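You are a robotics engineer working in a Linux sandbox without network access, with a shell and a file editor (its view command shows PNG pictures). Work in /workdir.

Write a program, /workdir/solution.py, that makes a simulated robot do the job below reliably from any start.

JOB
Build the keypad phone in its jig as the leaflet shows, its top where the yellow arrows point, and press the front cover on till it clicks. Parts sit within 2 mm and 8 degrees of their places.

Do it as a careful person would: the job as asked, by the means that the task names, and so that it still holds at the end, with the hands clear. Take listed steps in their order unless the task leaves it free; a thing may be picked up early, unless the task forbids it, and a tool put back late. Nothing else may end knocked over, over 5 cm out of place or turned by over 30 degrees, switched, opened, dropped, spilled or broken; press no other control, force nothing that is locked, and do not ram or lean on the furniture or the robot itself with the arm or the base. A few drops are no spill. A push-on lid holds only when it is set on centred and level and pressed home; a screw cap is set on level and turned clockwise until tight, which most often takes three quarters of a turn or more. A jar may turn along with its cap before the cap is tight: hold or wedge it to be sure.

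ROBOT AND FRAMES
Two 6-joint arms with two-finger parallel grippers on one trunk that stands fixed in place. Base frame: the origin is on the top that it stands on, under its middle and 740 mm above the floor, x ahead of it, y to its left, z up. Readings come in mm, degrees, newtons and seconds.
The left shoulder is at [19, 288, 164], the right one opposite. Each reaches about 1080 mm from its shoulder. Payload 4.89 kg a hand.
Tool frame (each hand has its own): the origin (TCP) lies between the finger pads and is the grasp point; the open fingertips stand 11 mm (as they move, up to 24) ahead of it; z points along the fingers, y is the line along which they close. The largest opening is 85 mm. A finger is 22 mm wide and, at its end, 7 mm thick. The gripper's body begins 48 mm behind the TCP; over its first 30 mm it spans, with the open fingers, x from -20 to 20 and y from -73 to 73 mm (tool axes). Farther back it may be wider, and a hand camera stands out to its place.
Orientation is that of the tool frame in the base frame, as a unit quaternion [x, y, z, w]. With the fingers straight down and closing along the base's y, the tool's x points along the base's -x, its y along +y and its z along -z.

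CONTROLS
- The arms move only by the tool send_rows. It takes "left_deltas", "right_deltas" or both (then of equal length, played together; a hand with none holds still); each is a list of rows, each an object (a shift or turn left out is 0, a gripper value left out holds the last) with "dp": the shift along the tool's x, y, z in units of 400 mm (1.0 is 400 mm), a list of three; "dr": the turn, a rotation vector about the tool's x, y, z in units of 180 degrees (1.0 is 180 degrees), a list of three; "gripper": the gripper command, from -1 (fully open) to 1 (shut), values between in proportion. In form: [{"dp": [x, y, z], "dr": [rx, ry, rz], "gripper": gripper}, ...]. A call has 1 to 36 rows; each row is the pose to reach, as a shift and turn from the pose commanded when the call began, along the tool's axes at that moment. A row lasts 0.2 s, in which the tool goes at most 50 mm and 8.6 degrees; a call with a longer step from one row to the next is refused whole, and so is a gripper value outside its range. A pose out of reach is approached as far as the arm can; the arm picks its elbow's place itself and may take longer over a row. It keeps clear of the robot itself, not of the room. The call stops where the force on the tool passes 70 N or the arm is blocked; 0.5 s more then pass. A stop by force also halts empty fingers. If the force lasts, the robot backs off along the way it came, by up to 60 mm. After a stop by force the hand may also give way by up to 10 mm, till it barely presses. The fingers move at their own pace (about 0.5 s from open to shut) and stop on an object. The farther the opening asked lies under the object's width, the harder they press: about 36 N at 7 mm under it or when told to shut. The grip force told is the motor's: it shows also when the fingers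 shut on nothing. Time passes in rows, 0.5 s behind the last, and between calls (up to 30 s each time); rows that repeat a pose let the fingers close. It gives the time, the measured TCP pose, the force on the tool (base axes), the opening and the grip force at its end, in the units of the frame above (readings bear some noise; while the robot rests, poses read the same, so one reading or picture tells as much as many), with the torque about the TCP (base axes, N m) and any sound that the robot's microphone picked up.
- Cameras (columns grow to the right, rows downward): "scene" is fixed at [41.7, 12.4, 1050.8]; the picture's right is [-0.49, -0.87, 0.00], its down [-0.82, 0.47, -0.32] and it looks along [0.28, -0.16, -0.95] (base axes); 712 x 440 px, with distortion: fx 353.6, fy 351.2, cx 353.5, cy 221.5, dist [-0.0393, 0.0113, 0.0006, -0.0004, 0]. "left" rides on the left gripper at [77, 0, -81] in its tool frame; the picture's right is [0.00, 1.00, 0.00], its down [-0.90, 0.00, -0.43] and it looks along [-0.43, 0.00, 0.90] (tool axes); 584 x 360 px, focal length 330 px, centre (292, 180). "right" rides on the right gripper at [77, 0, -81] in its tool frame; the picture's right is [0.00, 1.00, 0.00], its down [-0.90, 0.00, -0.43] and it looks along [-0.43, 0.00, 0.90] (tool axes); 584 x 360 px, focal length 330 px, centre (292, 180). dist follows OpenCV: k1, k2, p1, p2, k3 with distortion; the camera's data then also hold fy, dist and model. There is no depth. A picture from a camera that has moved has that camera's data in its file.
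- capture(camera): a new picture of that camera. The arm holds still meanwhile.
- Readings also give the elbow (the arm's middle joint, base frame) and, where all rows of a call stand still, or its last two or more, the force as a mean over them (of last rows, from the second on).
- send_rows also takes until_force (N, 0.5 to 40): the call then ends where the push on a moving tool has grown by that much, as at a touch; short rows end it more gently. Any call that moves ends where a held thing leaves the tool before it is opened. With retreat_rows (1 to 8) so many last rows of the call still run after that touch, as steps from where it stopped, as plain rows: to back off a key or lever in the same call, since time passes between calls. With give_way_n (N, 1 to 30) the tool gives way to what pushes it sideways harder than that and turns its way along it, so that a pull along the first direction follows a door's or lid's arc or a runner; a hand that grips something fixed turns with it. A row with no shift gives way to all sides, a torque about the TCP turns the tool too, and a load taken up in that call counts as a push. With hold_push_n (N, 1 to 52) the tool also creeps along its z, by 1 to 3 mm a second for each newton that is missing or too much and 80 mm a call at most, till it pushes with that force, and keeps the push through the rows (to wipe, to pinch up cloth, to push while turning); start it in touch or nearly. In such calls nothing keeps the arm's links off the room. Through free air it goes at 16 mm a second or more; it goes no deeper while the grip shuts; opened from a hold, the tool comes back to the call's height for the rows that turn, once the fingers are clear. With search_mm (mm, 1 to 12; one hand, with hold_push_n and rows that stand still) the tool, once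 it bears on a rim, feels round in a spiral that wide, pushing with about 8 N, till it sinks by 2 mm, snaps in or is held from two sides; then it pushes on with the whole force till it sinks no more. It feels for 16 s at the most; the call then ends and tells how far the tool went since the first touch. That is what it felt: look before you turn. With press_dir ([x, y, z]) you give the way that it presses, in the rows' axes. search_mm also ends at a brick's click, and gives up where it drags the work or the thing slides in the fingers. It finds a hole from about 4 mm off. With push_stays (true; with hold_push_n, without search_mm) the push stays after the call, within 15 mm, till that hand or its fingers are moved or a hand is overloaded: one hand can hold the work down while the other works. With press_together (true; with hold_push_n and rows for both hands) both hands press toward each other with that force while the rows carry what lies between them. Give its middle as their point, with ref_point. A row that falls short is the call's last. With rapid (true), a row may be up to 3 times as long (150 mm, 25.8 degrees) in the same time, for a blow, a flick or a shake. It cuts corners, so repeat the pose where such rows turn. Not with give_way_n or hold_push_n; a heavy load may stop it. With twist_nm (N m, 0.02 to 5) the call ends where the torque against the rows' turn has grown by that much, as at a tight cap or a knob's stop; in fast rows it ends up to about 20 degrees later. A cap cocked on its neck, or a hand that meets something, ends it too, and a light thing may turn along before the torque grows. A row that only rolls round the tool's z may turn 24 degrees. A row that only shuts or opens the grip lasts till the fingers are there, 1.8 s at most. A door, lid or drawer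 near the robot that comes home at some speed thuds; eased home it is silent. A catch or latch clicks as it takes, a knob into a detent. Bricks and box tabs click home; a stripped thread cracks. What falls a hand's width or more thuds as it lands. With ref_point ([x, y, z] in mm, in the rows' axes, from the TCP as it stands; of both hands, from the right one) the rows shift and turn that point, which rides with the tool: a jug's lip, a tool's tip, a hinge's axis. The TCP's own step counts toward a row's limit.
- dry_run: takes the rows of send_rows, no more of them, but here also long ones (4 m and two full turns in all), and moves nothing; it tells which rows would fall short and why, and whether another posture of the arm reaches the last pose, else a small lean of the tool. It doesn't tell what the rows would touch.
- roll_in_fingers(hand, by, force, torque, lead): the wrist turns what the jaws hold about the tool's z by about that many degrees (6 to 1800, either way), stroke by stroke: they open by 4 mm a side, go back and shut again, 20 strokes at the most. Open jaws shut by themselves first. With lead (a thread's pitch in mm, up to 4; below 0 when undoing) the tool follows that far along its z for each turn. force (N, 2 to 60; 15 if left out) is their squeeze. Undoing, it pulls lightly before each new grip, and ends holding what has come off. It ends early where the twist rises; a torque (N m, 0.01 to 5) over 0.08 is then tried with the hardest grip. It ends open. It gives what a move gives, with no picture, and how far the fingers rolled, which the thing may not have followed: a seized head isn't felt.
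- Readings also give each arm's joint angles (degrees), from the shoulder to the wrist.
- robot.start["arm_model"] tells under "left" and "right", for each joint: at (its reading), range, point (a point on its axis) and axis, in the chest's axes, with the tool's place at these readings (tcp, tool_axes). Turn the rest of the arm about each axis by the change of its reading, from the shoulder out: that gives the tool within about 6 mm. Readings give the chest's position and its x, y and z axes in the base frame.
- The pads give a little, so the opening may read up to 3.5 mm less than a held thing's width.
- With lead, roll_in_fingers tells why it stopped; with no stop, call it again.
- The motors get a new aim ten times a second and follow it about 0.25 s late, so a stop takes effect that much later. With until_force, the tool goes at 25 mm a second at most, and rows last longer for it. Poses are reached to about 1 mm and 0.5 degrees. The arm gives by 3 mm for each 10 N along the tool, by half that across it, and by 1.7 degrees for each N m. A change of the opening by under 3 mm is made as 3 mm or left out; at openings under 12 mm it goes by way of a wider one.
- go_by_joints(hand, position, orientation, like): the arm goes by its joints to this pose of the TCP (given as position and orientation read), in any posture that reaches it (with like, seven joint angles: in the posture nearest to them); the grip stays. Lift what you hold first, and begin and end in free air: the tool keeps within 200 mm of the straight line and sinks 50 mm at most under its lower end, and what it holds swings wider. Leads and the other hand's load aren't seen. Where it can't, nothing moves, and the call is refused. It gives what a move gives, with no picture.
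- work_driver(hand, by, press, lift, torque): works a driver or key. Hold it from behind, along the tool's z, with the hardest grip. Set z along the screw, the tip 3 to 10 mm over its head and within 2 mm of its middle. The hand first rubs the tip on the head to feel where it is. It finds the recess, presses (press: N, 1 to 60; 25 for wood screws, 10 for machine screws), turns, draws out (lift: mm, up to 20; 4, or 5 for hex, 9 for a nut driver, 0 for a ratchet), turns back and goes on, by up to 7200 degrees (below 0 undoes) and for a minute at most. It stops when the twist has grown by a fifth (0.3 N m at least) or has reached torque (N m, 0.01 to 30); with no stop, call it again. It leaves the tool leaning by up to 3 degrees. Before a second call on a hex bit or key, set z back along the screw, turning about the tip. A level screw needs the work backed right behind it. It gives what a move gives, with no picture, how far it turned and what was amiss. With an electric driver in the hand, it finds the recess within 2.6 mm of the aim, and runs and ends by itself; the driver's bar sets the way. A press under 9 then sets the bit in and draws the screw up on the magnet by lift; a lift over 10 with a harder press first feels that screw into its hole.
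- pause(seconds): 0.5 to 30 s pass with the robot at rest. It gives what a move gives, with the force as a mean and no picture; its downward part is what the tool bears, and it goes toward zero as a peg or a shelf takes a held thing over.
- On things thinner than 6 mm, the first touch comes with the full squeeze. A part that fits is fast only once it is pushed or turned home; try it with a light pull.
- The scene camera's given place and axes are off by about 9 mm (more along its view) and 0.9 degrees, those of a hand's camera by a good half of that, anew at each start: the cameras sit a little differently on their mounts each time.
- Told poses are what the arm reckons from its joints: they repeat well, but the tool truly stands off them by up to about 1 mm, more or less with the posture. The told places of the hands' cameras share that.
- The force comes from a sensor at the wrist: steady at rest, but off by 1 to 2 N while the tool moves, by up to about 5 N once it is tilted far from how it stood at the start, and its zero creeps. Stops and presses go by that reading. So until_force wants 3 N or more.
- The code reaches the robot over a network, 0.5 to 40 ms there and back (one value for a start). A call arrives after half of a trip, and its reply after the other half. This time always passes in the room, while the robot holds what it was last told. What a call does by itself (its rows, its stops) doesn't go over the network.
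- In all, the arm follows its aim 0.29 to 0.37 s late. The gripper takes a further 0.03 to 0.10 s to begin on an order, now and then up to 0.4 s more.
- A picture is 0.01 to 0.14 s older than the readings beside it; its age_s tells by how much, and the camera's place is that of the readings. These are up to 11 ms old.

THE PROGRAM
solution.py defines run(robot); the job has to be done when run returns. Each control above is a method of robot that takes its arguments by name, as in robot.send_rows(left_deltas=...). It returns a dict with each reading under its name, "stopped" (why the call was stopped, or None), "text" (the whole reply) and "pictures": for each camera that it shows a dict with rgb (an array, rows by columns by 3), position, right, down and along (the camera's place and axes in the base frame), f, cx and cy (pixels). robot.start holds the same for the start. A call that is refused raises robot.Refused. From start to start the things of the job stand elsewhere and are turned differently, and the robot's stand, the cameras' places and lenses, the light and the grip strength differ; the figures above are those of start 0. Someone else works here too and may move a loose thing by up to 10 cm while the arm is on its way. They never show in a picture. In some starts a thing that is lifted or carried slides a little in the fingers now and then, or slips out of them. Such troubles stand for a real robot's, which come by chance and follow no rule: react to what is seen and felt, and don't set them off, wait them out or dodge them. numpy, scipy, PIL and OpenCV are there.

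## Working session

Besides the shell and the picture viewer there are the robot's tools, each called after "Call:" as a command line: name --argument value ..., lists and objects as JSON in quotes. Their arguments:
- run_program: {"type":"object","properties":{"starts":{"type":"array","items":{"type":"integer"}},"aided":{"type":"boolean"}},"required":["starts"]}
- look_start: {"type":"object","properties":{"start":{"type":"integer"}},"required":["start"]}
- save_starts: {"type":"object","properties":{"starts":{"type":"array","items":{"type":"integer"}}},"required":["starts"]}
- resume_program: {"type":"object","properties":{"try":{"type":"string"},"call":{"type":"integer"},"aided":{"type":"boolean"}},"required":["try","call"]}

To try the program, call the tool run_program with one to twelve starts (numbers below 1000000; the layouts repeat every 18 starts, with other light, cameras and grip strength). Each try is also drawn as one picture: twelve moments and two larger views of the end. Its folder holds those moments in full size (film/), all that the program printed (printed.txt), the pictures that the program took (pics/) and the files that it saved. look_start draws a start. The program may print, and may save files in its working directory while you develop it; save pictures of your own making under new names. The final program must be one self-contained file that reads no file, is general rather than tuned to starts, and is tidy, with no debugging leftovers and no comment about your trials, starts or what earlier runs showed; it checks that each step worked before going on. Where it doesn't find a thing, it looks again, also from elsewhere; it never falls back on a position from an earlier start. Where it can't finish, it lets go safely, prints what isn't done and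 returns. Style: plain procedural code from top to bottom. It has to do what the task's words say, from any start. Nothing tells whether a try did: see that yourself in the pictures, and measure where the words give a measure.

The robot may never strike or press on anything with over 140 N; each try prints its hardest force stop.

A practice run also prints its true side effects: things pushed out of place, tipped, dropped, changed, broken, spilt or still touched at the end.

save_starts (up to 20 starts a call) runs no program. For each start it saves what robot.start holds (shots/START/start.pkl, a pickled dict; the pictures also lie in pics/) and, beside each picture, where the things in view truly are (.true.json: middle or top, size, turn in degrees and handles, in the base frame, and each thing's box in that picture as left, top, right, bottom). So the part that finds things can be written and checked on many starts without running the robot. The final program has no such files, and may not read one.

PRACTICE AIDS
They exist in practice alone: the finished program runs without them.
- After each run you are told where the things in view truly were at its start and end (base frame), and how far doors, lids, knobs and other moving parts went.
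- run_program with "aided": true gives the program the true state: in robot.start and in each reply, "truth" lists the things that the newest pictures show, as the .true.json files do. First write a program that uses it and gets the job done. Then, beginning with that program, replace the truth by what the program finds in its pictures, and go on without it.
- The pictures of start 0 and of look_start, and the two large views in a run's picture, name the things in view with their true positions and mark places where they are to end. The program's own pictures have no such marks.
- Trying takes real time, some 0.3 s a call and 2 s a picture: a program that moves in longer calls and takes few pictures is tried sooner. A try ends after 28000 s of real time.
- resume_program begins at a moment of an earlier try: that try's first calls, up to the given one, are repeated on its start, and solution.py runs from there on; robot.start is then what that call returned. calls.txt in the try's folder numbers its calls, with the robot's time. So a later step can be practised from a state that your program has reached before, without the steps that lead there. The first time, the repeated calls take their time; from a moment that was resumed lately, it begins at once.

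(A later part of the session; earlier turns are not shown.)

```bash
cd /workdir && cat src/d_move.py src/e_setup.py src/f_find.py
```

```text
# ---------------------------------------------------------------- moving

SIDE = {"left": 1, "right": -1}
readings, sounds = {}, []


class Trouble(Exception):
    """A step of the job could not be done."""


def hand_pose(hand):
    pose = frame(*readings[hand + "_position"])
    pose[:3, :3] = Rotation.from_quat(readings[hand + "_orientation"]).as_matrix()
    return pose @ UPRIGHT_TOOL


def holds(hand, width):
    return readings[hand + "_opening"] > width - 2.5 and readings[hand + "_grasp_force"] > 5


def arm_base(hand):
    return np.array(readings["arm_model"][hand]["point"][0][:2]) + np.array(readings["chest position"][:2])


def wrist_angle(hand, pose):
    """The arm's heading at this pose, and the hand's yaw measured from it."""
    out = pose[:2, 3] - arm_base(hand)
    heading = np.degrees(np.arctan2(out[1], out[0]) + SIDE[hand] * np.arcsin(133 / max(np.linalg.norm(out), 150)))
    return heading, wrap(yaw_of(pose) - heading)


def line(hand, start, goal, pace=45.0):
    """Poses one row apart from start to goal, turning the way round that the wrist allows."""
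    turn = sum(wrist_angle(hand, goal)) - sum(wrist_angle(hand, start))
    rest = step_between(frame(yaw=turn) @ start, goal) * [0, 0, 0, 1, 1, 1]
    shift = goal[:3, 3] - start[:3, 3]
    count = int(max(np.linalg.norm(shift) / pace, (abs(turn) + np.linalg.norm(rest)) / 8)) + 1
    poses = []
    for t in np.arange(1, count + 1) / count:
        poses.append(nudge(frame(yaw=turn * t) @ start, rest * t))
        poses[-1][:3, 3] = start[:3, 3] + shift * t
    return poses


def rows_for(hand, poses, opening=None):
    start = hand_pose(hand)
    steps = np.array([step_between(start, pose) for pose in poses]) * [-1, 1, -1, -1, 1, -1]
    for before, step in zip(steps, steps[1:]):
        if np.linalg.norm(step[3:] - before[3:]) > 180:
            step[3:] *= 1 - 360 / np.linalg.norm(step[3:])
    grip = {} if opening is None else {"gripper": float(np.clip(1 - opening / 42.5, -1, 1))}
    return [{"dp": (step[:3] / 400).tolist(), "dr": (step[3:] / 180).tolist(), **grip} for step in steps]


def send(robot, hand, poses, opening, **options):
    reply = robot.send_rows(**{hand + "_deltas": rows_for(hand, poses, opening)}, **options)
    sounds.append(str(reply.get("heard")))
    readings.update(reply)


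def move(robot, hand, *goals, pace=45.0, opening=None, hold=0, **options):
    """Moves through the goals in straight lines. Returns False if the move was stopped."""
    poses = [hand_pose(hand)]
    for goal in goals:
        poses += line(hand, poses[-1], goal, pace)
    poses, empty = poses[1:] + [poses[-1]] * hold, not holds(hand, 6)
    while poses:
        turns = np.cumsum(np.abs(wrap(np.diff([yaw_of(pose) for pose in [hand_pose(hand)] + poses]))))
        count = min(int((turns < 170).sum()), 36)
        send(robot, hand, poses[:count], opening, **options)
        # Empty fingers that draw away from what they have touched are stopped as if they had lost it.
        if empty and "left the tool" in str(readings["stopped"]):
            done = np.argmin([np.linalg.norm(step_between(hand_pose(hand), pose)) for pose in poses[:count]])
            poses = line(hand, hand_pose(hand), poses[done], pace) + poses[done + 1:]
            empty = False
            continue
        poses = poses[count:]
        if readings["stopped"] or (poses and np.linalg.norm(poses[0][:3, 3] - hand_pose(hand)[:3, 3]) > 49):
            return False
    return True


def reachable(robot, hand, *goals):
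    """Whether the arm can go through the goals without meeting its limits or the robot itself."""
    poses = [hand_pose(hand)]
    for goal in goals:
        poses += line(hand, poses[-1], goal)[::-6][::-1]
    return not any("short" in key for key in robot.dry_run(**{hand + "_deltas": rows_for(hand, poses[1:])}))


def raised(hand, swing=0.0):
    """The arm's pose high over its base, swung toward the other arm by so many degrees."""
    return frame(*arm_base(hand), 680, -SIDE[hand] * swing) @ frame(305, -SIDE[hand] * 133)


def at_height(pose, z):
    return shifted(pose, z=z - pose[2, 3])


def take_view(robot, hand):
    picture = robot.capture(camera=hand)["pictures"][hand]
    return make_view(hand, picture, readings[hand + "_position"], readings[hand + "_opening"])


# ---------------------------------------------------------------- getting ready

jig_poses = {}
working = {"hand": None, "kit_yaw": 0.0, "misses": 0}


def use_hand(robot, hand):
    """Brings this hand over the work and swings the other arm out of its way, high over the table."""
    other = "left" if hand == "right" else "right"
    if working["hand"] == hand:
        return
    arc = np.arange(0, 76, 15)
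    if working["hand"] is None:
        done = all(move(robot, arm, at_height(hand_pose(arm), 430), raised(arm)) for arm in SIDE)
    else:
        done = (move(robot, other, at_height(hand_pose(other), 130), over_middle(other), raised(other))
                and move(robot, hand, *[raised(hand, swing) for swing in arc[::-1]]))
    if not (done and move(robot, other, *[raised(other, swing) for swing in arc])
            and move(robot, hand, over_middle(hand), opening=85)):
        raise Trouble("the arms could not change places")
    working["hand"] = hand


def over_middle(hand):
    return frame(300, SIDE[hand] * 60, 330)


def near_leaflet(pose, opening):
    """Whether the hand or wrist at this pose reaches into the space behind the jig, where the leaflet leans."""
    tip, body = (opening / 2 + 7, -tip_length(opening)), (50 + 0.27 * opening, 48)
    outline = (11, *tip), (-11, *tip), (20, *body), (-20, *body), (-100, 25, 70), (60, 60, 330), (-60, 60, 330)
    corners = transform(pose, [(x, side * y, z) for side in (-1, 1) for x, y, z in outline])
    return any(x - 0.45 * z > 110 and abs(y) < 380 for jig in jig_poses.values() for x, y, z in corners - jig[:3, 3])


def go_over(robot, hand, goal, opening, margin=8):
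    """Brings the hand over the goal, if the goal is in reach with this margin to spare. Where space is tight, it
    turns nearer the table's middle. It doesn't work far out on its own side, where its elbow would swing back."""
    if abs(wrist_angle(hand, goal)[1]) > 172 or SIDE[hand] * (goal - jig_poses.get(hand, goal))[1, 3] > 200:
        return False
    start, above = (at_height(pose, max(pose[2, 3], 68)) for pose in (hand_pose(hand), goal))
    around = [shifted(goal, x, y, z) for z in (0, 20) for x in (-margin, margin) for y in (-margin, margin)]
    inward = -100 * np.sign(goal[1, 3])
    for way in ([start, above], [start, shifted(start, 40, inward), shifted(above, 40, inward), above]):
        if reachable(robot, hand, *way, goal, *around):
            return move(robot, hand, *way, opening=opening, hold=2)
    return False


def look_from(robot, hand, pose):
    """A view from this pose, or None if the arm can't get there."""
    return take_view(robot, hand) if not near_leaflet(pose, 85) and go_over(robot, hand, pose, 85) else None


def find_jig(robot, hand):
    """The jig's rough pose, as this hand's camera sees it from high up."""
    for x, y in ((200, -60), (320, -60), (330, 40), (250, -220)):
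        view = look_from(robot, hand, frame(x, y, 240))
        for score, pose in sightings(view, JIG, 0) if view else []:
            if score > 0.45:
                return frame(*pose[:3, 3], yaw_of(pose))
    raise Trouble("the jig was not found")


def calibrate(robot, hand):
    """Finds how the camera sits on the hand, and the jig's pose, from views of the jig and a touch on its block."""
    jig, views, edges = find_jig(robot, hand), [], []
    yaws = yaw_of(jig) + np.arange(-4.5, 5, 1.5)
    for turn in (0, 90, 180):
        for ahead, aside, z in ((20, -25, 140), (35, 20, 75), (-35, -15, 75)):
            view = look_from(robot, hand, at_height(jig @ frame(yaw=-SIDE[hand] * turn) @ frame(ahead, aside), z))
            hits = sightings(view, JIG, jig[2, 3], jig[:3, 3], 45, yaws, 1) if view else []
            if hits:
                views.append(view)
                edges.append(find_edges(view, JIG, hits[0][1], 1.5))
    if len(views) < 5:
        raise Trouble("the jig could not be seen from enough sides")

    def apply(x):
        mounts[hand] = shifted(nudge(TOLD_MOUNT, [0, 0, 0, *x[2:5]]), x[0], x[1])
        return nudge(jig, x[5:] * [1, 1, 1, 0.1, 0.1, 1])

    x = np.zeros(11)
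    for reach in (2.5, 1.5, 1.5):
        x = least_squares(lambda x: np.r_[edge_misfit(views, edges, apply(x)), 0.03 * x], x, loss="soft_l1", f_scale=0.3).x
        edges = [find_edges(view, JIG, apply(x), reach) for view in views]
    jig = apply(x)
    if np.median([quality(view, JIG, jig) for view in views]) < 0.4:
        raise Trouble("the views of the jig do not agree")

    opening = 30
    expected = frame(*jig[:2, 3], jig[2, 3] + BLOCK_TOP + tip_length(opening), yaw_of(jig))
    move(robot, hand, at_height(expected, 80), shifted(expected, z=30), opening=opening, hold=1)
    if move(robot, hand, shifted(expected, z=-30), pace=1.0, until_force=4):
        raise Trouble("the jig's block was not felt")
    error = hand_pose(hand)[2, 3] - expected[2, 3]
    mounts[hand] = shifted(mounts[hand], z=error)
    jig_poses[hand] = frame(*jig[:2, 3], jig[2, 3] + error, yaw_of(jig))
    move(robot, hand, at_height(expected, 80))


def survey(robot, hand, side):
    """Overlapping views of the table on one side (1: left, -1: right) of the jig."""
    jig = jig_poses[hand]
    spots = ((25, 130), (-105, 130), (-95, 230), (30, 230), (30, 330), (-70, 320))
    views = [look_from(robot, hand, frame(jig[0, 3] + x, jig[1, 3] + side * y, 105, side * 90)) for x, y in spots]
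    return [view for view in views if view]


# ---------------------------------------------------------------- finding parts

surveys = {"left": [], "right": []}
placed = {"jig": np.eye(4)}
PEDESTAL = 13.0


def seat_of(hand, name):
    return jig_poses[hand] @ placed[PARTS[name]["rests_on"]] @ PARTS[name]["seat"]


def turned_like(name, pose, yaw):
    """Of the poses that look the same as this one, the one nearest to the yaw."""
    return pose @ frame(yaw=yaw + wrap(yaw_of(pose) - yaw, PARTS[name]["alike"]) - yaw_of(pose))


def is_large(name):
    return MODELS[name]["size"].max() > 100


def is_over_phone(hand, pose):
    return (np.abs(step_between(jig_poses[hand], pose)[:2]) < (68, 31)).all()


def uncovered_parts():
    """The small parts that are fitted and still in sight."""
    support = "main board" if "main board" in placed else "rear shell"
    return [name for name in ORDER if name in placed and PARTS[name]["rests_on"] == support and not is_large(name)]


def is_taken(hand, name, pose):
    """Whether a part can't lie at this pose: on the leaflet, under the table, in the jig's block or in a fitted part."""
    x, y, z = transform(np.linalg.inv(jig_poses[hand]), pose[:3, 3])
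    in_block = is_over_phone(hand, pose) and z < BLOCK_TOP - 1.5
    in_part = any(np.linalg.norm(placed[other][:3, 3] - (x, y, z)) < 4 for other in uncovered_parts() if other != name)
    return x > 120 or not -3 < z < 45 or in_block or in_part


def best_fit(views, name, starts):
    """The pose that suits the views best, as (quality, pose). It is level unless a tilted one is clearly better."""
    model = MODELS[name]

    def fit(start, freedom, handicap):
        pose = refine(views, model, start, freedom, (6, 4, 2.5, 1.5))
        return np.mean([quality(view, model, pose) for view in views]) - handicap, pose

    levels = [frame(*start[:3, 3], yaw_of(start)) for start in starts]
    fits = [fit(start, LEVEL, 0) for start in levels]
    if is_large(name) or max(score for score, _ in fits) < 0.6:
        tilt = 4 if is_large(name) else 12
        leans = (0, 0), (tilt, 0), (-tilt, 0), (0, tilt), (0, -tilt)
        fits += [fit(nudge(start, [0, 0, 0, *lean, 0]), FREE, 0.06) for start in starts for lean in leans]
    return max(fits, key=lambda hit: hit[0])


def best_sighting(view, name, guess):
    """The part's likeliest (quality, pose) near the guess. A large part may lean on something, so it is also
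    sought on slopes that rise from the table, either way round."""
    model, searches, best = MODELS[name], [(frame(*guess[:3, 3]), None)], (0, guess)
    if is_large(name):
        pose = refine([view], model, guess, FREE, (7, 5, 3, 1.5))
        best = quality(view, model, pose), pose
        for heading, slope, turn in product((90, 270, 0, 180, 45, 135, 225, 315), (12, 24), (0, 180)):
            ground = nudge(frame(*guess[:2, 3], 4 + slope, yaw_of(guess) + heading), [0, 0, 0, slope, 0, 0])
            searches.append((ground, turn - heading + np.arange(-30, 31, 3)))
    for ground, yaws in searches:
        if best[0] < 0.7:
            over_ground = {**view, "pose": np.linalg.inv(ground) @ view["pose"]}
            for score, pose in sightings(over_ground, model, 0, np.zeros(3), 25, yaws):
                best = max(best, (score, ground @ pose), key=lambda hit: hit[0])
    return best


def examine(robot, hand, name, guess):
    """The part's pose from two close views around the guess, or None if it isn't there."""
    model, part = MODELS[name], PARTS[name]
    views, poses, misses = [], [], 0
    stands = [(turn, back, aside) for turn in (0, 180, 90, 270) for back in (0, 50) for aside in (35, -35)]
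    while stands and len(views) < 2 and misses < 2:
        turn, back, aside = stands.pop(0)
        middle = frame(*guess[:2, 3], max(guess[2, 3] + part["height"] + 45, 68), yaw_of(guess) + part["grip_yaw"] + turn)
        stand = middle @ frame(-back, aside)
        if views and np.linalg.norm((stand @ mounts[hand] - camera_of(views[0]))[:2, 3]) < 45:
            continue
        view = look_from(robot, hand, stand)
        if view is None:
            continue
        score, pose = best_sighting(view, name, guess)
        if score > 0.25:
            views.append(view)
            poses.append(pose)
        else:
            misses += 1
            stands.sort(key=lambda other: other[0] == turn)
    if len(views) < 2:
        return None

    # The two sight lines to the part meet at its true height.
    centre = np.average(model["points"], axis=0, weights=model["weights"])
    eyes = [camera_of(view)[:3, 3] for view in views]
    rays = [transform(pose, centre) - eye for pose, eye in zip(poses, eyes)]
    depths = np.linalg.lstsq(np.c_[rays[0], -rays[1]], eyes[1] - eyes[0], rcond=None)[0]
    yaws = [yaw_of(turned_like(name, pose, yaw_of(guess))) for pose in poses]
    yaws = yaws[:1] if abs(wrap(yaws[1] - yaws[0])) < 5 else yaws
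    starts = [frame(*eyes[0] + depths[0] * rays[0], yaw) @ frame(*-centre) for yaw in yaws]
    score, pose = best_fit(views, name, starts + [pose for pose in poses if tilt_of(pose) > 6])
    if score < model["sure"] or is_taken(hand, name, pose):
        return None
    return turned_like(name, pose, yaw_of(guess))


def guesses(shapes, views, feet):
    """Places in the views that may be one of the shapes at one of these heights, as (shape, hand, pose), the best first."""
    hits = []
    for view, shape, foot in product(views, shapes, feet):
        for score, pose in sightings(view, MODELS[shape], foot, count=4 if MODELS[shape]["plain"] else 2):
            if pose[0, 3] < jig_poses[view["hand"]][0, 3] + 120 and score > 0.3:
                hits.append((score, shape, view["hand"], frame(*pose[:3, 3], yaw_of(pose))))
                if score > 0.8 and not MODELS[shape]["plain"]:
                    yield hits[-1][1:]
    for hit in sorted(hits, key=lambda hit: -hit[0]):
        yield hit[1:]


def follow_up(robot, shapes, views, feet):
    """Examines the likeliest places in the views. Returns a shape and its pose as the working hand sees it, or None."""
    tried = []
    for shape, hand, guess in guesses(shapes, views, feet):
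        if len(tried) < 3 and all(other != shape or np.linalg.norm(guess[:2, 3] - place) > 15 for other, place in tried):
            tried.append((shape, guess[:2, 3]))
            use_hand(robot, hand)
            pose = examine(robot, hand, shape, turned_like(shape, guess, working["kit_yaw"]))
            if pose is not None:
                return shape, pose
    return None


def identify(robot, name, views, feet):
    """Looks for the part in the views, upright or else in another posture."""
    return follow_up(robot, [name], views, feet) or follow_up(robot, POSTURES.get(name, []), views, feet)


def look_around(robot, name, place):
    """Searches near a place, at any height."""
    hand = working["hand"]
    stands = [frame(*place[:2], 95, yaw) @ frame(0, aside) for yaw, aside in ((0, 30), (0, -30), (-SIDE[hand] * 90, 0))]
    views = [look_from(robot, hand, stand) for stand in stands]
    return identify(robot, name, [view for view in views if view], (3, PEDESTAL, 25))


def find(robot, name, last_pose=None):
    """The part's shape and pose as the working hand sees it. It is sought near its last pose, in the old
    surveys, in new ones and around the jig; then all over again, content with a less clear sight of it."""
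    for _ in range(3):
        hands, foot = sorted(SIDE, key=lambda hand: hand != working["hand"]), 5 if name == "front cover" else PEDESTAL
        found = last_pose is not None and look_around(robot, name, last_pose[:3, 3])
        found = found or follow_up(robot, [name], surveys[hands[0]] + surveys[hands[1]], [foot])
        for hand in hands:
            if not found:
                use_hand(robot, hand)
                surveys[hand] = survey(robot, hand, -SIDE[hand])
                found = identify(robot, name, surveys[hand], (3, PEDESTAL))
        for ahead in (0, -110, 70):
            found = found or look_around(robot, name, jig_poses[working["hand"]][:3, 3] + (ahead, 0, 0))
        if found:
            return found
        for shape in [name] + POSTURES.get(name, []):
            MODELS[shape]["sure"] *= 0.87
    raise Trouble(f"the {name} was not found")
```

```bash
cd /workdir && cat src/g_handle.py src/h_job.py
```

```text
# ---------------------------------------------------------------- handling parts

STEEP = 65  # At this lean the gripper's body still clears the parts on their pedestals.


def width_of(name, grip):
    return MODELS[name]["size"][0 if grip[0] % 180 else 1]


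def is_direct(name, grip):
    """Whether the part can be seated with this grip."""
    return grip[1] == 0 and (grip[0] - PARTS[name]["grip_yaw"]) % 180 == 0


def fingers_at(place, grip, opening):
    """The hand's pose with its fingertips at this place; of a leaning hand, the pads' lower corners."""
    yaw, lean = grip
    return nudge(frame(*place, yaw), [0, 0, 0, 0, lean, 0]) @ frame(-11 * np.sign(lean), 0, tip_length(opening))


def gripping(name, grip, along=0.0):
    """The hand's pose in the part's frame for a grip, which is a yaw and a lean, so far along the pads."""
    part = PARTS[name]
    at, depth = part["grip_at"], part["depth"]
    if not is_direct(name, grip):
        at, depth = (0, 0), max(min(part["height"] - 0.5, 4.5), depth)
    return fingers_at(transform(frame(*at, part["height"] - depth, grip[0]), [along, 0, 0]), grip, width_of(name, grip) - 1)


def reach_for(robot, hand, name, pose, variation):
    """Brings the hand over the part for the most upright grip that the arm can reach, and returns that grip.
    Each variation favours another yaw; some lean the hand, since the pads' corners fit into narrower gaps."""
    turns = sorted(range(0, 360, 30 if PARTS[name]["alike"] == 1 else 90), key=lambda turn: (turn - 75 * variation) % 180)
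    leans = (45, 30, 0) if variation % 4 > 1 and not is_large(name) else (0, 15, -15, 30, 45, -30, 60)
    grips = [(PARTS[name]["grip_yaw"] + turn, lean) for lean in leans for turn in turns]
    grips = [grip for grip in grips if width_of(name, grip) < 70]
    grips.sort(key=lambda grip: near_leaflet(pose @ gripping(name, grip), width_of(name, grip) + 9))
    for margin, grip in product((8, 3, 0), grips):
        if go_over(robot, hand, pose @ gripping(name, grip), feeling(name, grip)[1], margin):
            return grip
    raise Trouble(f"the {name} is out of reach")


def untilted(hand, goal):
    """The goal, but with the slight tilt that the hand has now: correcting that would shift the fingers."""
    pose = frame(yaw=wrap(yaw_of(goal) - yaw_of(hand_pose(hand)))) @ hand_pose(hand)
    pose[:3, 3] = goal[:3, 3]
    return pose


def off_side(hand, goal, amount, height):
    """A pose over the goal and a little to one side, round the arm's base."""
    out = goal[:2, 3] - arm_base(hand)
    aside = np.array([-out[1], out[0]]) / np.linalg.norm(out) * amount
    return shifted(goal, *aside, height) @ frame(yaw=-0.5 * amount)


def over(hand, goal):
    return hand_pose(hand)[2, 3] - goal[2, 3]


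def lower(robot, hand, goal, clear):
    """Lines the hand up at the height clear over the goal, always from off_side so that the joints' play
    stays taken up, then comes straight down till it is there or touches something."""
    miss = np.zeros(2)
    for allowed in np.arange(0.28, 0.5, 0.02):
        aim = shifted(goal, *0.5 * miss)  # Each miss is partly chance, so only half of it is made up for.
        way = off_side(hand, aim, 1.5, clear + 4), shifted(aim, z=clear)
        if not move(robot, hand, *[untilted(hand, pose) for pose in way], hold=2, until_force=5):
            return
        miss = (hand_pose(hand) - goal)[:2, 3]
        if np.linalg.norm(miss) < allowed:
            break
    for _ in range(3):
        down = shifted(hand_pose(hand), z=-max(over(hand, goal), 0.6))
        if not move(robot, hand, down, pace=3, hold=2, until_force=5) or over(hand, goal) < 0.35:
            return


def set_jaws(robot, hand, opening):
    send(robot, hand, [hand_pose(hand)] * 3, opening)
    return readings[hand + "_opening"]


def rise(robot, hand, z, **options):
    return move(robot, hand, at_height(hand_pose(hand), max(z, hand_pose(hand)[2, 3])), **options)


def let_go(robot, hand):
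    """Opens the jaws just enough, so as to touch nothing beside the part, and lifts the hand."""
    set_jaws(robot, hand, readings[hand + "_opening"] + 3.3)
    rise(robot, hand, hand_pose(hand)[2, 3] + 12, pace=5)


def grasp(robot, hand, width):
    """Shuts the jaws in two steps, so as not to kick a light part away. Lets go unless they meet this width."""
    set_jaws(robot, hand, width + 1.5)
    caught = abs(set_jaws(robot, hand, width - 5) - width) < 2 and not readings["stopped"]
    if not caught:
        let_go(robot, hand)
    return caught


def feeling(name, grip):
    """The hand's pose in the part's frame, and its opening, with both fingertips on the part's top."""
    opening = width_of(name, grip) - 12 if width_of(name, grip) > 20 else 0
    at = PARTS[name]["feel_at"] if is_direct(name, grip) else (0, 0)
    return fingers_at((*at, PARTS[name]["height"]), grip, opening), opening


def feel_top(robot, hand, name, pose, grip):
    """Sets the fingertips on the part. Returns how much higher it lies than the pose says, or None if none is met."""
    tips, opening = feeling(name, grip)
    goal = pose @ tips
    if np.abs(step_between(hand_pose(hand), goal) * [1, 1, 0, 1, 1, 1]).max() > 12:
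        go_over(robot, hand, shifted(goal, z=12), opening, 0)
    if (move(robot, hand, shifted(goal, z=10), opening=opening, hold=3, until_force=8)
            and move(robot, hand, untilted(hand, shifted(goal, z=4)), pace=3, hold=1, until_force=5)):
        if move(robot, hand, at_height(hand_pose(hand), goal[2, 3] - 4.5), pace=0.8, until_force=4):
            return None
    return over(hand, goal)


def straddle(robot, hand, name, pose, grip):
    """Sets the open fingers down on both sides of the part, and returns how far along it, or None. Where they land
    on a neighbour, they try again nearer together and farther along. After a miss they go as deep as they can,
    and on a large part they begin elsewhere."""
    width = width_of(name, grip)
    leeway, alongs = (2.6, (0, 2.5, -2.5)) if grip[1] else (1.7, (0, 7, -7))
    if is_large(name):
        leeway, alongs = 2.3, np.roll((0, 35, -35, 20, -20, 45, -45), -working["misses"]).tolist()
    for along in alongs:
        goal = pose @ gripping(name, grip, along)
        if along == alongs[0] == 0 or go_over(robot, hand, goal, width + 5, 0):
            lower(robot, hand, goal, 5)
            if working["misses"] and over(hand, goal) < 6:
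                set_jaws(robot, hand, width + 1.5)
                move(robot, hand, at_height(hand_pose(hand), goal[2, 3] - 3), pace=1.5, until_force=4)
            if over(hand, goal) < leeway:
                return along
    return None


def pick(robot, hand, name, pose, grip):
    """Takes hold of the part. Returns its pose in the hand's frame, or None if it wasn't caught."""
    model, width = MODELS[name], width_of(name, grip)
    higher = feel_top(robot, hand, name, pose, grip)
    if higher is None:
        return None
    pose = shifted(pose, z=higher if higher < 2.5 else 0)
    rise(robot, hand, hand_pose(hand)[2, 3] + 6)
    move(robot, hand, off_side(hand, pose @ gripping(name, grip), 2.4, 14), opening=width + 9, hold=3, until_force=10)
    view = take_view(robot, hand)
    seen = refine([view], model, pose, FLAT, (6, 4, 2.5, 1.5))
    pose = turned_like(name, seen, yaw_of(pose))
    along = straddle(robot, hand, name, pose, grip) if quality(view, model, seen) > 0.15 else None
    if along is None or not grasp(robot, hand, width):
        return None
    # The pads square and centre the part; only its place along them is as it was seen.
    aim = gripping(name, grip, along)
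    return np.linalg.inv(nudge(aim, step_between(pose @ aim, hand_pose(hand)) * [1, 0, 1, 0, 1, 0]))


def drag(robot, hand, name, pose, turn):
    """Draws the part a little way, with the shut fingertips on its top or in a recess: uphill, but for this turn."""
    recess = next((other["seat"] for other in PARTS.values() if other["rests_on"] == name), np.eye(4))
    goal = fingers_at(transform(pose, [*recess[:2, 3], PARTS[name]["height"]]), (yaw_of(hand_pose(hand)), 0), 0)
    way = transform(frame(yaw=np.degrees(np.arctan2(-pose[1, 2], -pose[0, 2])) + turn), [3, 0, 0])
    if go_over(robot, hand, goal, 0, 0) and move(robot, hand, shifted(goal, z=8), until_force=5):
        move(robot, hand, shifted(goal, z=-5), pace=1, until_force=4)
        for _ in range(11 if is_large(name) else 4):
            move(robot, hand, shifted(hand_pose(hand), *way), pace=1, hold_push_n=3)
            if np.linalg.norm(readings[hand + "_force"][:2]) > 7:
                break


def take(robot, hand, name, pose):
    """Returns a grip and the part's pose in the hand, which is None after a miss. The grip changes with each
    miss, and when all have failed the part is drawn away from whatever hinders the fingers."""
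    misses = working["misses"]
    grip = reach_for(robot, hand, name, pose, misses)
    held = pick(robot, hand, name, pose, grip)
    working["misses"] = misses + 1 if held is None else 0
    if held is None and misses % 4 == 3:
        drag(robot, hand, name, pose, 136 * (misses // 4))
    return grip, held


def has_slid(name, held, before, after):
    """Whether the held part has moved so far in the fingers, between two views, that it would miss its seat."""
    model = MODELS[name]
    face = model["face"][in_sight(before, model, before["pose"] @ held, model["face"])]
    shading, looks = np.c_[face[:, :2], np.ones(len(face))], []
    for view, slides in ((before, np.zeros(1)), (after, np.arange(-5, 5.1, 0.25))):
        places = transform(view["pose"], transform(held, face) + np.outer(slides, [1, 0, 0])[:, None])
        look = log_colour(sample(cv2.GaussianBlur(view["rgb"], (0, 0), 0.6), project(view, places)))
        look -= 0.6 * look.mean(2, keepdims=True)
        look = (look - shading @ (np.linalg.pinv(shading) @ look)).reshape(len(slides), -1)
        looks.append(look / np.linalg.norm(look, axis=1, keepdims=True))
    match = looks[1] @ looks[0][0]
    working["slide"] = slides[match.argmax()], match.max()
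    return abs(slides[match.argmax()]) > 2.5 or match.max() < 0.5


def carry(robot, hand, name, held, target):
    """Brings the held part over the target, high enough to clear the phone. Returns False if it was lost.
    A large part travels end first, so that it can't fall into a gap where the fingers couldn't get at it."""
    z = seat_of(hand, name)[2, 3] + (17 if is_large(name) else 14)
    way = [off_side(hand, at_height(target, z) @ np.linalg.inv(held), 2.4, 0)]
    if not rise(robot, hand, way[0][2, 3], pace=12):
        return False
    ends = (hand_pose(hand) @ held)[:2, 3], target[:2, 3]
    if is_large(name) and np.linalg.norm(ends[1] - ends[0]) > 25:
        end_first = [frame(*end, z, yaw_of(held) - SIDE[hand] * 90) @ np.linalg.inv(held) for end in ends]
        if reachable(robot, hand, *end_first, *way):
            way = end_first + way
    return move(robot, hand, *way, pace=25, hold=2)


def set_down(robot, hand):
    """Lowers what the hand holds till it rests on something, and lets go."""
    move(robot, hand, at_height(hand_pose(hand), 15), pace=2, until_force=5)
    let_go(robot, hand)


def put_aside(robot, hand, name, held, place):
    """Sets the part down at a free place, if the hand still has it. Returns where it should lie now."""
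    if holds(hand, 6):
        yaw = yaw_of(place) + yaw_of(held) if is_large(name) else yaw_of(hand_pose(hand) @ held)
        carry(robot, hand, name, held, frame(*place[:3, 3], yaw))
    if holds(hand, 6):
        set_down(robot, hand)
    below = hand_pose(hand) @ held
    return frame(*below[:2, 3], seat_of(hand, name)[2, 3] if is_over_phone(hand, below) else PEDESTAL, yaw_of(below))


def corner_grip(length, width, height):
    """The hand's pose in a box's frame to hold it near the pads' front corner, leaning back by so much
    that the box is past its balance once the hand leans forward steeply."""
    lean = max(1, np.degrees(np.arctan2(length, height)) + 12 - STEEP)
    behind = min((0.6 * height - 0.4) / np.tan(np.radians(lean)), 21 - length / 2)
    return fingers_at((-behind, 0, 0.5), (0, -lean), width - 1)


def tip_over(robot, hand, pose, size, place, quarters):
    """Turns a box by quarter turns: each time the hand lifts it, leans over and lets it drop onto its front
    face, at the place. Between the turns the open fingers stay round it, so that it can't roll away."""
    length, width, height = size
    for yaw in (70, 80, 60, 90, 50, 100, 40, 110):
        target = frame(*place, -SIDE[hand] * yaw)
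        steep = target @ fingers_at((-2, 0, 1), (0, STEEP), width - 1)
        if not near_leaflet(steep, width) and reachable(robot, hand, shifted(steep, z=15), steep):
            break
    else:
        raise Trouble("there is no room to turn a part over")
    if not go_over(robot, hand, pose @ corner_grip(*size), width + 9):
        return
    lower(robot, hand, pose @ corner_grip(*size), height + 3)
    for quarter in range(quarters):
        if quarter:
            way = [target @ fingers_at((0, 0, 2), (0, lean), width - 1) for lean in (50, 35, 20)]
            move(robot, hand, *way, target @ corner_grip(height, width, length), hold=2)
        if not (grasp(robot, hand, width) and rise(robot, hand, hand_pose(hand)[2, 3] + 18, pace=6)
                and move(robot, hand, shifted(steep, z=12), hold=2)):
            break
        move(robot, hand, steep, pace=2, hold=2, until_force=5)
        set_jaws(robot, hand, width + 3)
        set_jaws(robot, hand, width + 9)
    if holds(hand, 6):
        set_down(robot, hand)
    rise(robot, hand, 68, pace=12)


def press_home(robot, hand, name, pose, allowed):
    """Presses lightly on the part and, if it lies high beside its seat, strokes it there. Returns whether it has sunk in."""
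    seat, grip, proud = seat_of(hand, name), (PARTS[name]["grip_yaw"], 0), PARTS[name]["proud"]
    if abs(wrap(yaw_of(hand_pose(hand)) - yaw_of(seat) - grip[0])) > 135:
        grip = grip[0] + 180, 0
    pose = frame(*pose[:2, 3], seat[2, 3], yaw_of(pose))
    higher = feel_top(robot, hand, name, pose, grip)
    way = (seat - pose)[:2, 3]
    if higher is not None and allowed < higher - proud < 6 and way.any():
        beyond = shifted(seat @ feeling(name, grip)[0], *1.5 * way / np.linalg.norm(way))
        move(robot, hand, hand_pose(hand), hold=3, hold_push_n=3)
        move(robot, hand, untilted(hand, at_height(beyond, hand_pose(hand)[2, 3])), pace=0.5, hold=3, hold_push_n=3)
        rise(robot, hand, hand_pose(hand)[2, 3] + 6)
        higher = feel_top(robot, hand, name, seat, grip)
    rise(robot, hand, hand_pose(hand)[2, 3] + 6)
    return higher is not None and -1.3 < higher < proud + allowed


# ---------------------------------------------------------------- the job

spares = {}  # Where each part first lay, and each hand's first part: these places are free afterward.


def look_at_support(robot, hand, name):
    """Measures anew where the part lies that this one goes onto; it has some play in its own seat."""
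    support = PARTS[name]["rests_on"]
    if support == "jig" or name == "front cover":
        return
    view = look_from(robot, hand, at_height(seat_of(hand, name), 80) @ frame(yaw=PARTS[name]["grip_yaw"]))
    if view:
        middle, play = frame(z=placed[support][2, 3]), 0.7 if support == "rear shell" else 1.4
        pose = refine([view], MODELS[support], jig_poses[hand] @ middle, [1, 1, 0, 0, 0, 1], (3, 2, 1.5))
        placed[support] = nudge(middle, step_between(jig_poses[hand] @ middle, pose).clip(-play, play))


def note_placed(hand, name, pose):
    part, size = PARTS[name], MODELS[name]["size"]
    pose = frame(*pose[:2, 3], seat_of(hand, name)[2, 3], yaw_of(pose))
    placed[name] = np.linalg.inv(jig_poses[hand]) @ pose
    if part["rests_on"] in MODELS:
        MODELS[part["rests_on"]]["solids"].append(transform(part["seat"], [[*-size / 2 - 1, -1], [*size / 2 + 1, part["height"]]]))


def lies_near(hand, name, pose, distance, angle):
    error = step_between(seat_of(hand, name), turned_like(name, pose, yaw_of(seat_of(hand, name))))
    return np.linalg.norm(error[:2]) < distance and abs(error[5]) < angle


def put_in_seat(robot, hand, name, pose):
    """Picks the part up and brings it to its seat. It goes to a free place instead if the grip doesn't suit the seat,
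    if it slides, or if the parts under it want a look. Returns where it should be now, and whether that is its seat."""
    grip, held = take(robot, hand, name, pose)
    if held is None:
        return pose, False
    first_view, seat = take_view(robot, hand), seat_of(hand, name)
    ready = not (is_over_phone(hand, pose) and uncovered_parts()) if is_large(name) else tilt_of(pose) < 6
    x, y, deeper = (held @ gripping(name, grip))[:3, 3]
    if ready and is_direct(name, grip) and np.hypot(x, y) < 3 and deeper < 0.9:
        if carry(robot, hand, name, held, seat) and not has_slid(name, held, first_view, take_view(robot, hand)):
            lower(robot, hand, shifted(seat @ np.linalg.inv(held), z=-0.2), 5)
            if holds(hand, width_of(name, grip)):
                let_go(robot, hand)
                return seat, True
    spare = spares[name] if is_large(name) else spares.get(hand, spares["rear shell"])
    return put_aside(robot, hand, name, held, spare), False


def turn_over(robot, name, posture, pose):
    """Takes one step toward setting a toppled part upright: to the shell's free pedestal, or there by quarter
    turns. Returns the shape and pose that it should have now."""
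    hand, bench = working["hand"], spares["rear shell"]
    bench_hand = "right" if bench[1, 3] > jig_poses[hand][1, 3] else "left"
    if np.linalg.norm((pose - bench)[:2, 3]) > 12:
        _, held = take(robot, hand, posture, pose)
        if held is not None:
            pose = put_aside(robot, hand, posture, held, bench)
            use_hand(robot, bench_hand)
        return posture, pose
    if hand != bench_hand:
        use_hand(robot, bench_hand)
        return posture, pose
    pose = turned_like(posture, pose, -SIDE[hand] * 70)
    higher = feel_top(robot, hand, posture, pose, (0, 0))
    if higher is None:
        return posture, pose
    pose, size = shifted(pose, z=higher), (*MODELS[posture]["size"], PARTS[posture]["height"])
    tip_over(robot, hand, pose, size, (*bench[:2, 3], pose[2, 3]), 2 if posture.endswith("back") else 1)
    return name, at_height(bench, pose[2, 3])


def is_still_seated(robot, hand, name):
    pose = examine(robot, hand, name, seat_of(hand, name))
    return pose is not None and lies_near(hand, name, pose, 2.2, 10) and (pose - seat_of(hand, name))[2, 3] < 1.5


def mend(robot):
    """Sets back any fitted parts that the work beside or on top of them has pushed out of their seats."""
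    hand = working["hand"]
    for _ in range(6):
        name = next((name for name in uncovered_parts() if not is_still_seated(robot, hand, name)), None)
        if name is None:
            return
        del placed[name]
        fit_part(robot, name, seat_of(hand, name))
        use_hand(robot, hand)


def fit_part(robot, name, last_pose=None):
    """Finds the part and sets it into its seat; whatever goes wrong on the way, it goes on from a new look.
    Returns whether it has stirred among the fitted parts."""
    look_at_support(robot, working["hand"], name)
    hand = working["hand"]
    shape, pose = find(robot, name, last_pose)
    if last_pose is None:
        spares[name] = pose
        spares.setdefault(working["hand"], pose)
        if PARTS[shape]["alike"] == 360:
            working["kit_yaw"] = yaw_of(pose)
    strokes, stirred, working["misses"] = 0, False, 0
    allowed = 0.5  # How much higher than reckoned it may feel; this grows as trying again changes nothing.
    for _ in range(30):
        if hand != working["hand"] or strokes:
            hand = working["hand"]
            look_at_support(robot, hand, name)
        if is_over_phone(hand, pose):
            stirred = True
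        elif stirred and is_large(name):
            stirred = False
            mend(robot)
        if shape != name:
            sunk, (shape, guess) = False, turn_over(robot, name, shape, pose)
        elif lies_near(hand, name, pose, 5, 20) and strokes < 2:
            guess, sunk = seat_of(hand, name), press_home(robot, hand, name, pose, allowed)
            strokes, allowed = strokes + 1, allowed + 0.05
        else:
            guess, in_seat = put_in_seat(robot, hand, name, pose)
            sunk = in_seat and press_home(robot, hand, name, guess, allowed)
            strokes = 0
        pose = examine(robot, working["hand"], shape, guess)
        if pose is None:
            shape, pose = find(robot, name, guess)
        elif sunk and lies_near(hand, name, pose, 1.9, 9):
            note_placed(hand, name, pose)
            return stirred
    raise Trouble(f"the {name} could not be seated")


def has_clicked():
    heard = " ".join(sounds)
    return max(heard.rfind("snap"), heard.rfind("click")) > heard.rfind("pop")


def press_cover(robot):
    """Presses on the cover's two long sides, beside the keys, ever harder till it clicks and stays down."""
    hand, name = working["hand"], "front cover"
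    sounds.clear()
    for force in (14, 20, 27, 35, 45, None):
        higher = feel_top(robot, hand, name, seat_of(hand, name), (0, 0))
        home = has_clicked() and higher is not None and higher < 0.8
        if force and higher is not None and not home:
            move(robot, hand, hand_pose(hand), hold=12, hold_push_n=force)
        rise(robot, hand, hand_pose(hand)[2, 3] + 8, pace=1)
        if home and has_clicked():
            return
    raise Trouble("the front cover did not click home")


def run(robot):
    readings.update(robot.start)
    try:
        for hand in SIDE:
            use_hand(robot, hand)
            calibrate(robot, hand)
            surveys[hand] = survey(robot, hand, -SIDE[hand])
        for name in ORDER:
            if fit_part(robot, name) and not is_large(name):
                mend(robot)
        press_cover(robot)
        print("The phone is built and its cover has clicked home.")
    except (Trouble, robot.Refused) as trouble:
        print(f"Not finished: {trouble}. Still to be fitted: {[name for name in ORDER if name not in placed]}")
    hand = working["hand"]
    if hand:
        if holds(hand, 6):
            set_down(robot, hand)
        rise(robot, hand, 150)
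```

```bash
cd /workdir && cat dev/dbg.py dev/mk.sh dev/res.sh dev/st.py
```

```text
# ======== practice footer
import pickle
np.set_printoptions(precision=2,suppress=True,linewidth=200)
_LOG=open('log.txt','w'); _print=print
def print(*a,**k):
    _print(*a,file=_LOG,flush=True)
    if str(a[0]).startswith(('Not fin','The phone','TROUBLE','SUMMARY')): _print(*a)
_N=[0]; _TAG=['']; _CALLS=[0]; _TRUTH={}; _SEEN={}
TN={'rear shell':'rear shell','battery':'flat battery','loudspeaker':'round loudspeaker','camera':'square camera','torch':'torch lamp','headphone socket':'headphone socket','charging socket':'charging socket','motor':'vibration motor','main board':'main board','display':'display','earpiece':'earpiece','call key strip':'call key strip','keypad':'number keypad','front cover':'front cover'}
def _ps(T):
    if isinstance(T,np.ndarray) and T.shape==(4,4): return '<%.2f %.2f %.2f | %.1f t%.1f>'%(*T[:3,3],yaw_of(T),tilt_of(T))
    if isinstance(T,(tuple,list)): return '('+', '.join(_ps(t) for t in T)+')'
    if isinstance(T,float): return '%.2f'%T
    return str(T)
def _tr(name):
    t=_TRUTH.get(TN.get(name.split(' on its')[0]))
    return '' if not t else f" TRUE {t['centre']} {wrap(t['yaw']+90):.0f} t{t['tilt']} z{t['foot_top_z']}"
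class _Proxy:
    def __init__(s,r): s.r=r; s.start=r.start; s.Refused=r.Refused
    def __getattr__(s,k):
        def f(**kw):
            _CALLS[0]+=1
            r=getattr(s.r,k)(**kw)
            if k=='capture':
                hand=kw['camera']; _TRUTH.clear(); _TRUTH.update({t['name']:t for t in r.get('truth') or []}); _SEEN.update(_TRUTH)
                pickle.dump({'pic':r['pictures'][hand],'hand':hand,'r':{k:v for k,v in readings.items() if k not in('pictures','arm_model','text','truth')},'truth':r.get('truth'),'mount':mounts.get(hand)},open(f'v{_N[0]:03d}_{_TAG[0]}.pkl','wb')); _N[0]+=1
            elif k!='dry_run':
                _TRUTH.update({t['name']:t for t in r.get('truth') or []}); _SEEN.update(_TRUTH)
                extra={a:b for a,b in r.items() if a not in('text','pictures','truth','time','head pan, tilt') and b and not a.startswith(('stopped in','stops so','hardest press')) and not a.startswith(('left_','right_','chest')) and 'allow a turn' not in a}
                if 'changed by as much' in str(extra.get('stopped')): extra.pop('stopped')
                if extra: print(f'      ! call {_CALLS[0]}',{a:str(b)[:75] for a,b in extra.items()},_ps([np.array(r[h+'_position']) for h in SIDE if h+'_deltas' in kw]),[r[h+'_force'] for h in SIDE if h+'_deltas' in kw])
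            return r
        return f
def _wrap(fn,show):
    f=globals()[fn]
    def g(*a,**k):
        old=_TAG[0]; name=next((x for x in a if isinstance(x,str) and x in PARTS),None)
        if fn not in('lower','carry','best_fit'): _TAG[0]=fn+('-'+name.replace(' ','_') if name else '')
        n0=_N[0]; r=f(*a,**k); _TAG[0]=old
        print(f'[{_CALLS[0]} v{n0}] {fn}',show(a,r),_tr(name) if name and _N[0]>n0 else '')
        return r
    globals()[fn]=g
_wrap('calibrate',lambda a,r:(a[1],_ps(jig_poses[a[1]]),mounts[a[1]][:3,3]-TOLD_MOUNT[:3,3]))
_wrap('survey',lambda a,r:(a[1],len(r)))
_wrap('examine',lambda a,r:f'{a[2]} guess {_ps(a[3])} -> {_ps(r)}')
_wrap('reach_for',lambda a,r:_ps(r))
_wrap('look_around',lambda a,r:_ps(r))
_wrap('drag',lambda a,r:f'turn {a[4]:.0f} F {readings[a[1]+"_force"]} {_ps(hand_pose(a[1]))}'+_tr(a[2]))
_wrap('straddle',lambda a,r:f'{r} over {over(a[1],a[3]@gripping(a[2],a[4],r or 0)):.1f}')
_wrap('grasp',lambda a,r:f'{r} {readings[a[1]+"_opening"]}' )
_wrap('tip_over',lambda a,r:_ps(r))
_wrap('turn_over',lambda a,r:_ps(r))
_wrap('set_down',lambda a,r:_ps(hand_pose(a[1])))
_wrap('best_fit',lambda a,r:_ps(r))
_wrap('pick',lambda a,r:f"{_ps(r)} opening {readings[a[1]+'_opening']} f {readings[a[1]+'_grasp_force']}")
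_wrap('lower',lambda a,r:f"err {hand_pose(a[1])[:3,3]-a[2][:3,3]} yaw {wrap(yaw_of(hand_pose(a[1]))-yaw_of(a[2])):.2f} F {readings[a[1]+'_force']}")
_wrap('has_slid',lambda a,r:f"{r} {_ps(working['slide'])} opening {readings[a[2]['hand']+'_opening']} at {_ps(a[3]['pose']@a[1])}"+_tr(a[0]))
_wrap('feel_top',lambda a,r:f"{a[2]} {_ps(r)} F {readings[a[1]+'_force']}"+_tr(a[2]))
_wrap('press_home',lambda a,r:f"{a[2]} {r}")
_wrap('look_at_support',lambda a,r:_ps(placed[PARTS[a[2]]['rests_on']]))
_wrap('note_placed',lambda a,r:f"{a[1]} err {step_between(seat_of(a[0],a[1]),turned_like(a[1],a[2],0))}")
_refine=refine
def refine(views,model,pose,*a,**k):
    r=_refine(views,model,pose,*a,**k)
    if _TAG[0].startswith(('pick')):
        d=(np.linalg.inv(views[0]['pose'])@r-np.linalg.inv(views[0]['pose'])@pose)[:3,3]
        print('      refine: hand-frame shift',d[:2],'yaw %.1f'%step_between(pose,r)[5],'q %.2f'%quality(views[0],model,r))
    return r
_wrap('fit_part',lambda a,r:f'=========== {a[1]} done')
_wrap('press_cover',lambda a,r:'')
_fit=fit_part
def fit_part(robot,name,last_pose=None):
    if last_pose is not None:
        print('      MEND',name); return _fit(robot,name,last_pose)
    if not _SAVED: pickle.dump(surveys,open('surveys.pkl','wb')); _SAVED.append(1)
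    pickle.dump((mounts,jig_poses,placed,{**working,'spares':spares},_CALLS[0],name,{k:m['solids'] for k,m in MODELS.items()}),open('state_'+name.replace(' ','_')+'.pkl','wb'))
    print(f'[{_CALLS[0]}] ----------- {name}')
    return _fit(robot,name)
_wrap('is_still_seated',lambda a,r:f'{a[2]} {r}')
_SAVED=[]
_run=run
def run(robot): _run(_Proxy(robot))
#!/bin/bash
# mk.sh [footer.py]: build solution.py from src (+ practice footer)
cd /workdir; cat src/[a-y]_*.py $@ > solution.py; python3 -c "import ast;ast.parse(open('solution.py').read())" && wc -l solution.py
#!/bin/bash
# res.sh RUN part [last part]: build a practice program that resumes before that part; prints the call number
cd /workdir
cat > dev/_res.py <<E

def run(robot):
    robot=_Proxy(robot); readings.update(robot.start)
    m,j,p,w,n,first,sol=pickle.load(open('/workdir/runs/$1/state_$2.pkl','rb'))
    for k in sol: MODELS[k]['solids']=sol[k]
    mounts.update(m); jig_poses.update(j); placed.update(p); working.update(w); spares.update(w.get('spares',{})); _CALLS[0]=n
    surveys.update(pickle.load(open('/workdir/runs/$1/surveys.pkl','rb')))
    names=ORDER; last='$3'.replace('_',' ')
    try:
        for name in names[names.index(first):names.index(last)+1 if last else None]:
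            if fit_part(robot,name) and not is_large(name): mend(robot)
        if not last: press_cover(robot)
    except Trouble as e: print('TROUBLE',e)
    rise(robot,working['hand'],150)
E
dev/mk.sh dev/dbg.py $4 dev/_res.py
python3 -c "import pickle;print('call',pickle.load(open('/workdir/runs/$1/state_$2.pkl','rb'))[4])"
# statistics over logs: st.py 'runs/022*'
import sys,glob,re,collections,numpy as np
np.set_printoptions(precision=2,suppress=True,linewidth=200)
F=collections.defaultdict(list);P=collections.defaultdict(list);S=collections.defaultdict(list);E=collections.defaultdict(list);Q=collections.defaultdict(list)
for run in sorted(glob.glob(sys.argv[1])):
    L=open(run+'/log.txt').read(); ev=[]
    for m in re.finditer(r'----------- (.*?)\n(.*?)(?=\[\d+\] -----------|\Z)',L,re.S):
        n,b=m.groups(); seq=''; state='pick'
        for l in b.split('\n'):
            k=re.match(r'\[\d+ v\d+\] (\w+) (.*)',l)
            if 'DROPPED' in l: seq+=' drop'+''.join(re.findall(r' (t\d+) ',l))
            if 'MEND' in l: seq+=' MEND('+l.split()[1]+')'
            if 'left the tool' in l: seq+=' DROP'
            elif 'stopped' in l: seq+=' STOP'
            if 'refine:' in l: Q[n].append(float(l.split()[-1]))
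            if not k: continue
            f,r=k.groups()
            if f=='feel_top' and ' on its' not in r:
                v=r[len(n)+1:].split()[0]
                if v!='None' and state in('pick','press'): (P if state=='pick' else F)[n].append(float(v))
                if state!='pick' and n!='front cover' and (v=='None' or abs(float(v))>0.7 or state=='again'): seq+=' h'+v
                if state=='press': state='again'
                if n=='front cover' and state!='pick': seq+=' c'+v
            if f=='pick':
                state='press'
                if r.startswith('None'): seq+=' NOPICK'; state='pick'
            if f=='has_slid':
                x=re.match(r'(\w+) \((.*?), (.*?)\)',r); S[n].append((float(x[2]),float(x[3])))
                if x[1]=='True': seq+=f' SLID({x[2]},{float(x[3]):.2f})'
            if f=='examine' and '-> None' in r: seq+=' unseen'
            if f=='look_around': seq+=' around'
            if f=='set_down': seq+=' aside'
            if f=='survey': seq+=' survey'
            if f=='drag': seq+=' DRAG'
            if f=='tip_over': seq+=' TIP'
            if f=='reach_for':
                state='pick'; seq+=' G' if r.split()[1]=='0)' else ' G'+r.split()[1]
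            if f=='note_placed': E[n].append([float(x) for x in re.search(r'\[(.*?)\]',r)[1].split()])
        if seq.strip()!='G' and not re.fullmatch(r' G c\S+',seq): ev.append(n+':'+seq)
    print(run.split('/')[-1],'OK' if 'The phone is' in L else 'FAIL '+''.join(re.findall('(?:Not fin|TROUBLE).{0,60}',L)),'|',' | '.join(ev))
if len(sys.argv)>2:
    for n in S:
        f=np.array(F[n]); s=np.array(S[n]); e=np.array(E[n] or [[0]*6])
        print(f'{n:17s} pickz {np.mean(P[n]):+.2f}/{np.std(P[n]):.2f} q{min(Q[n]):.2f} seatz {np.median(f):+.2f} [{f.min():+.1f} {f.max():+.1f}] slide {np.abs(s[:,0]).max():.2f} ncc {s[:,1].min():.2f} err mean {e.mean(0)[[0,1,2,5]]} max {abs(e).max(0)[[0,1,2,5]]}')
```

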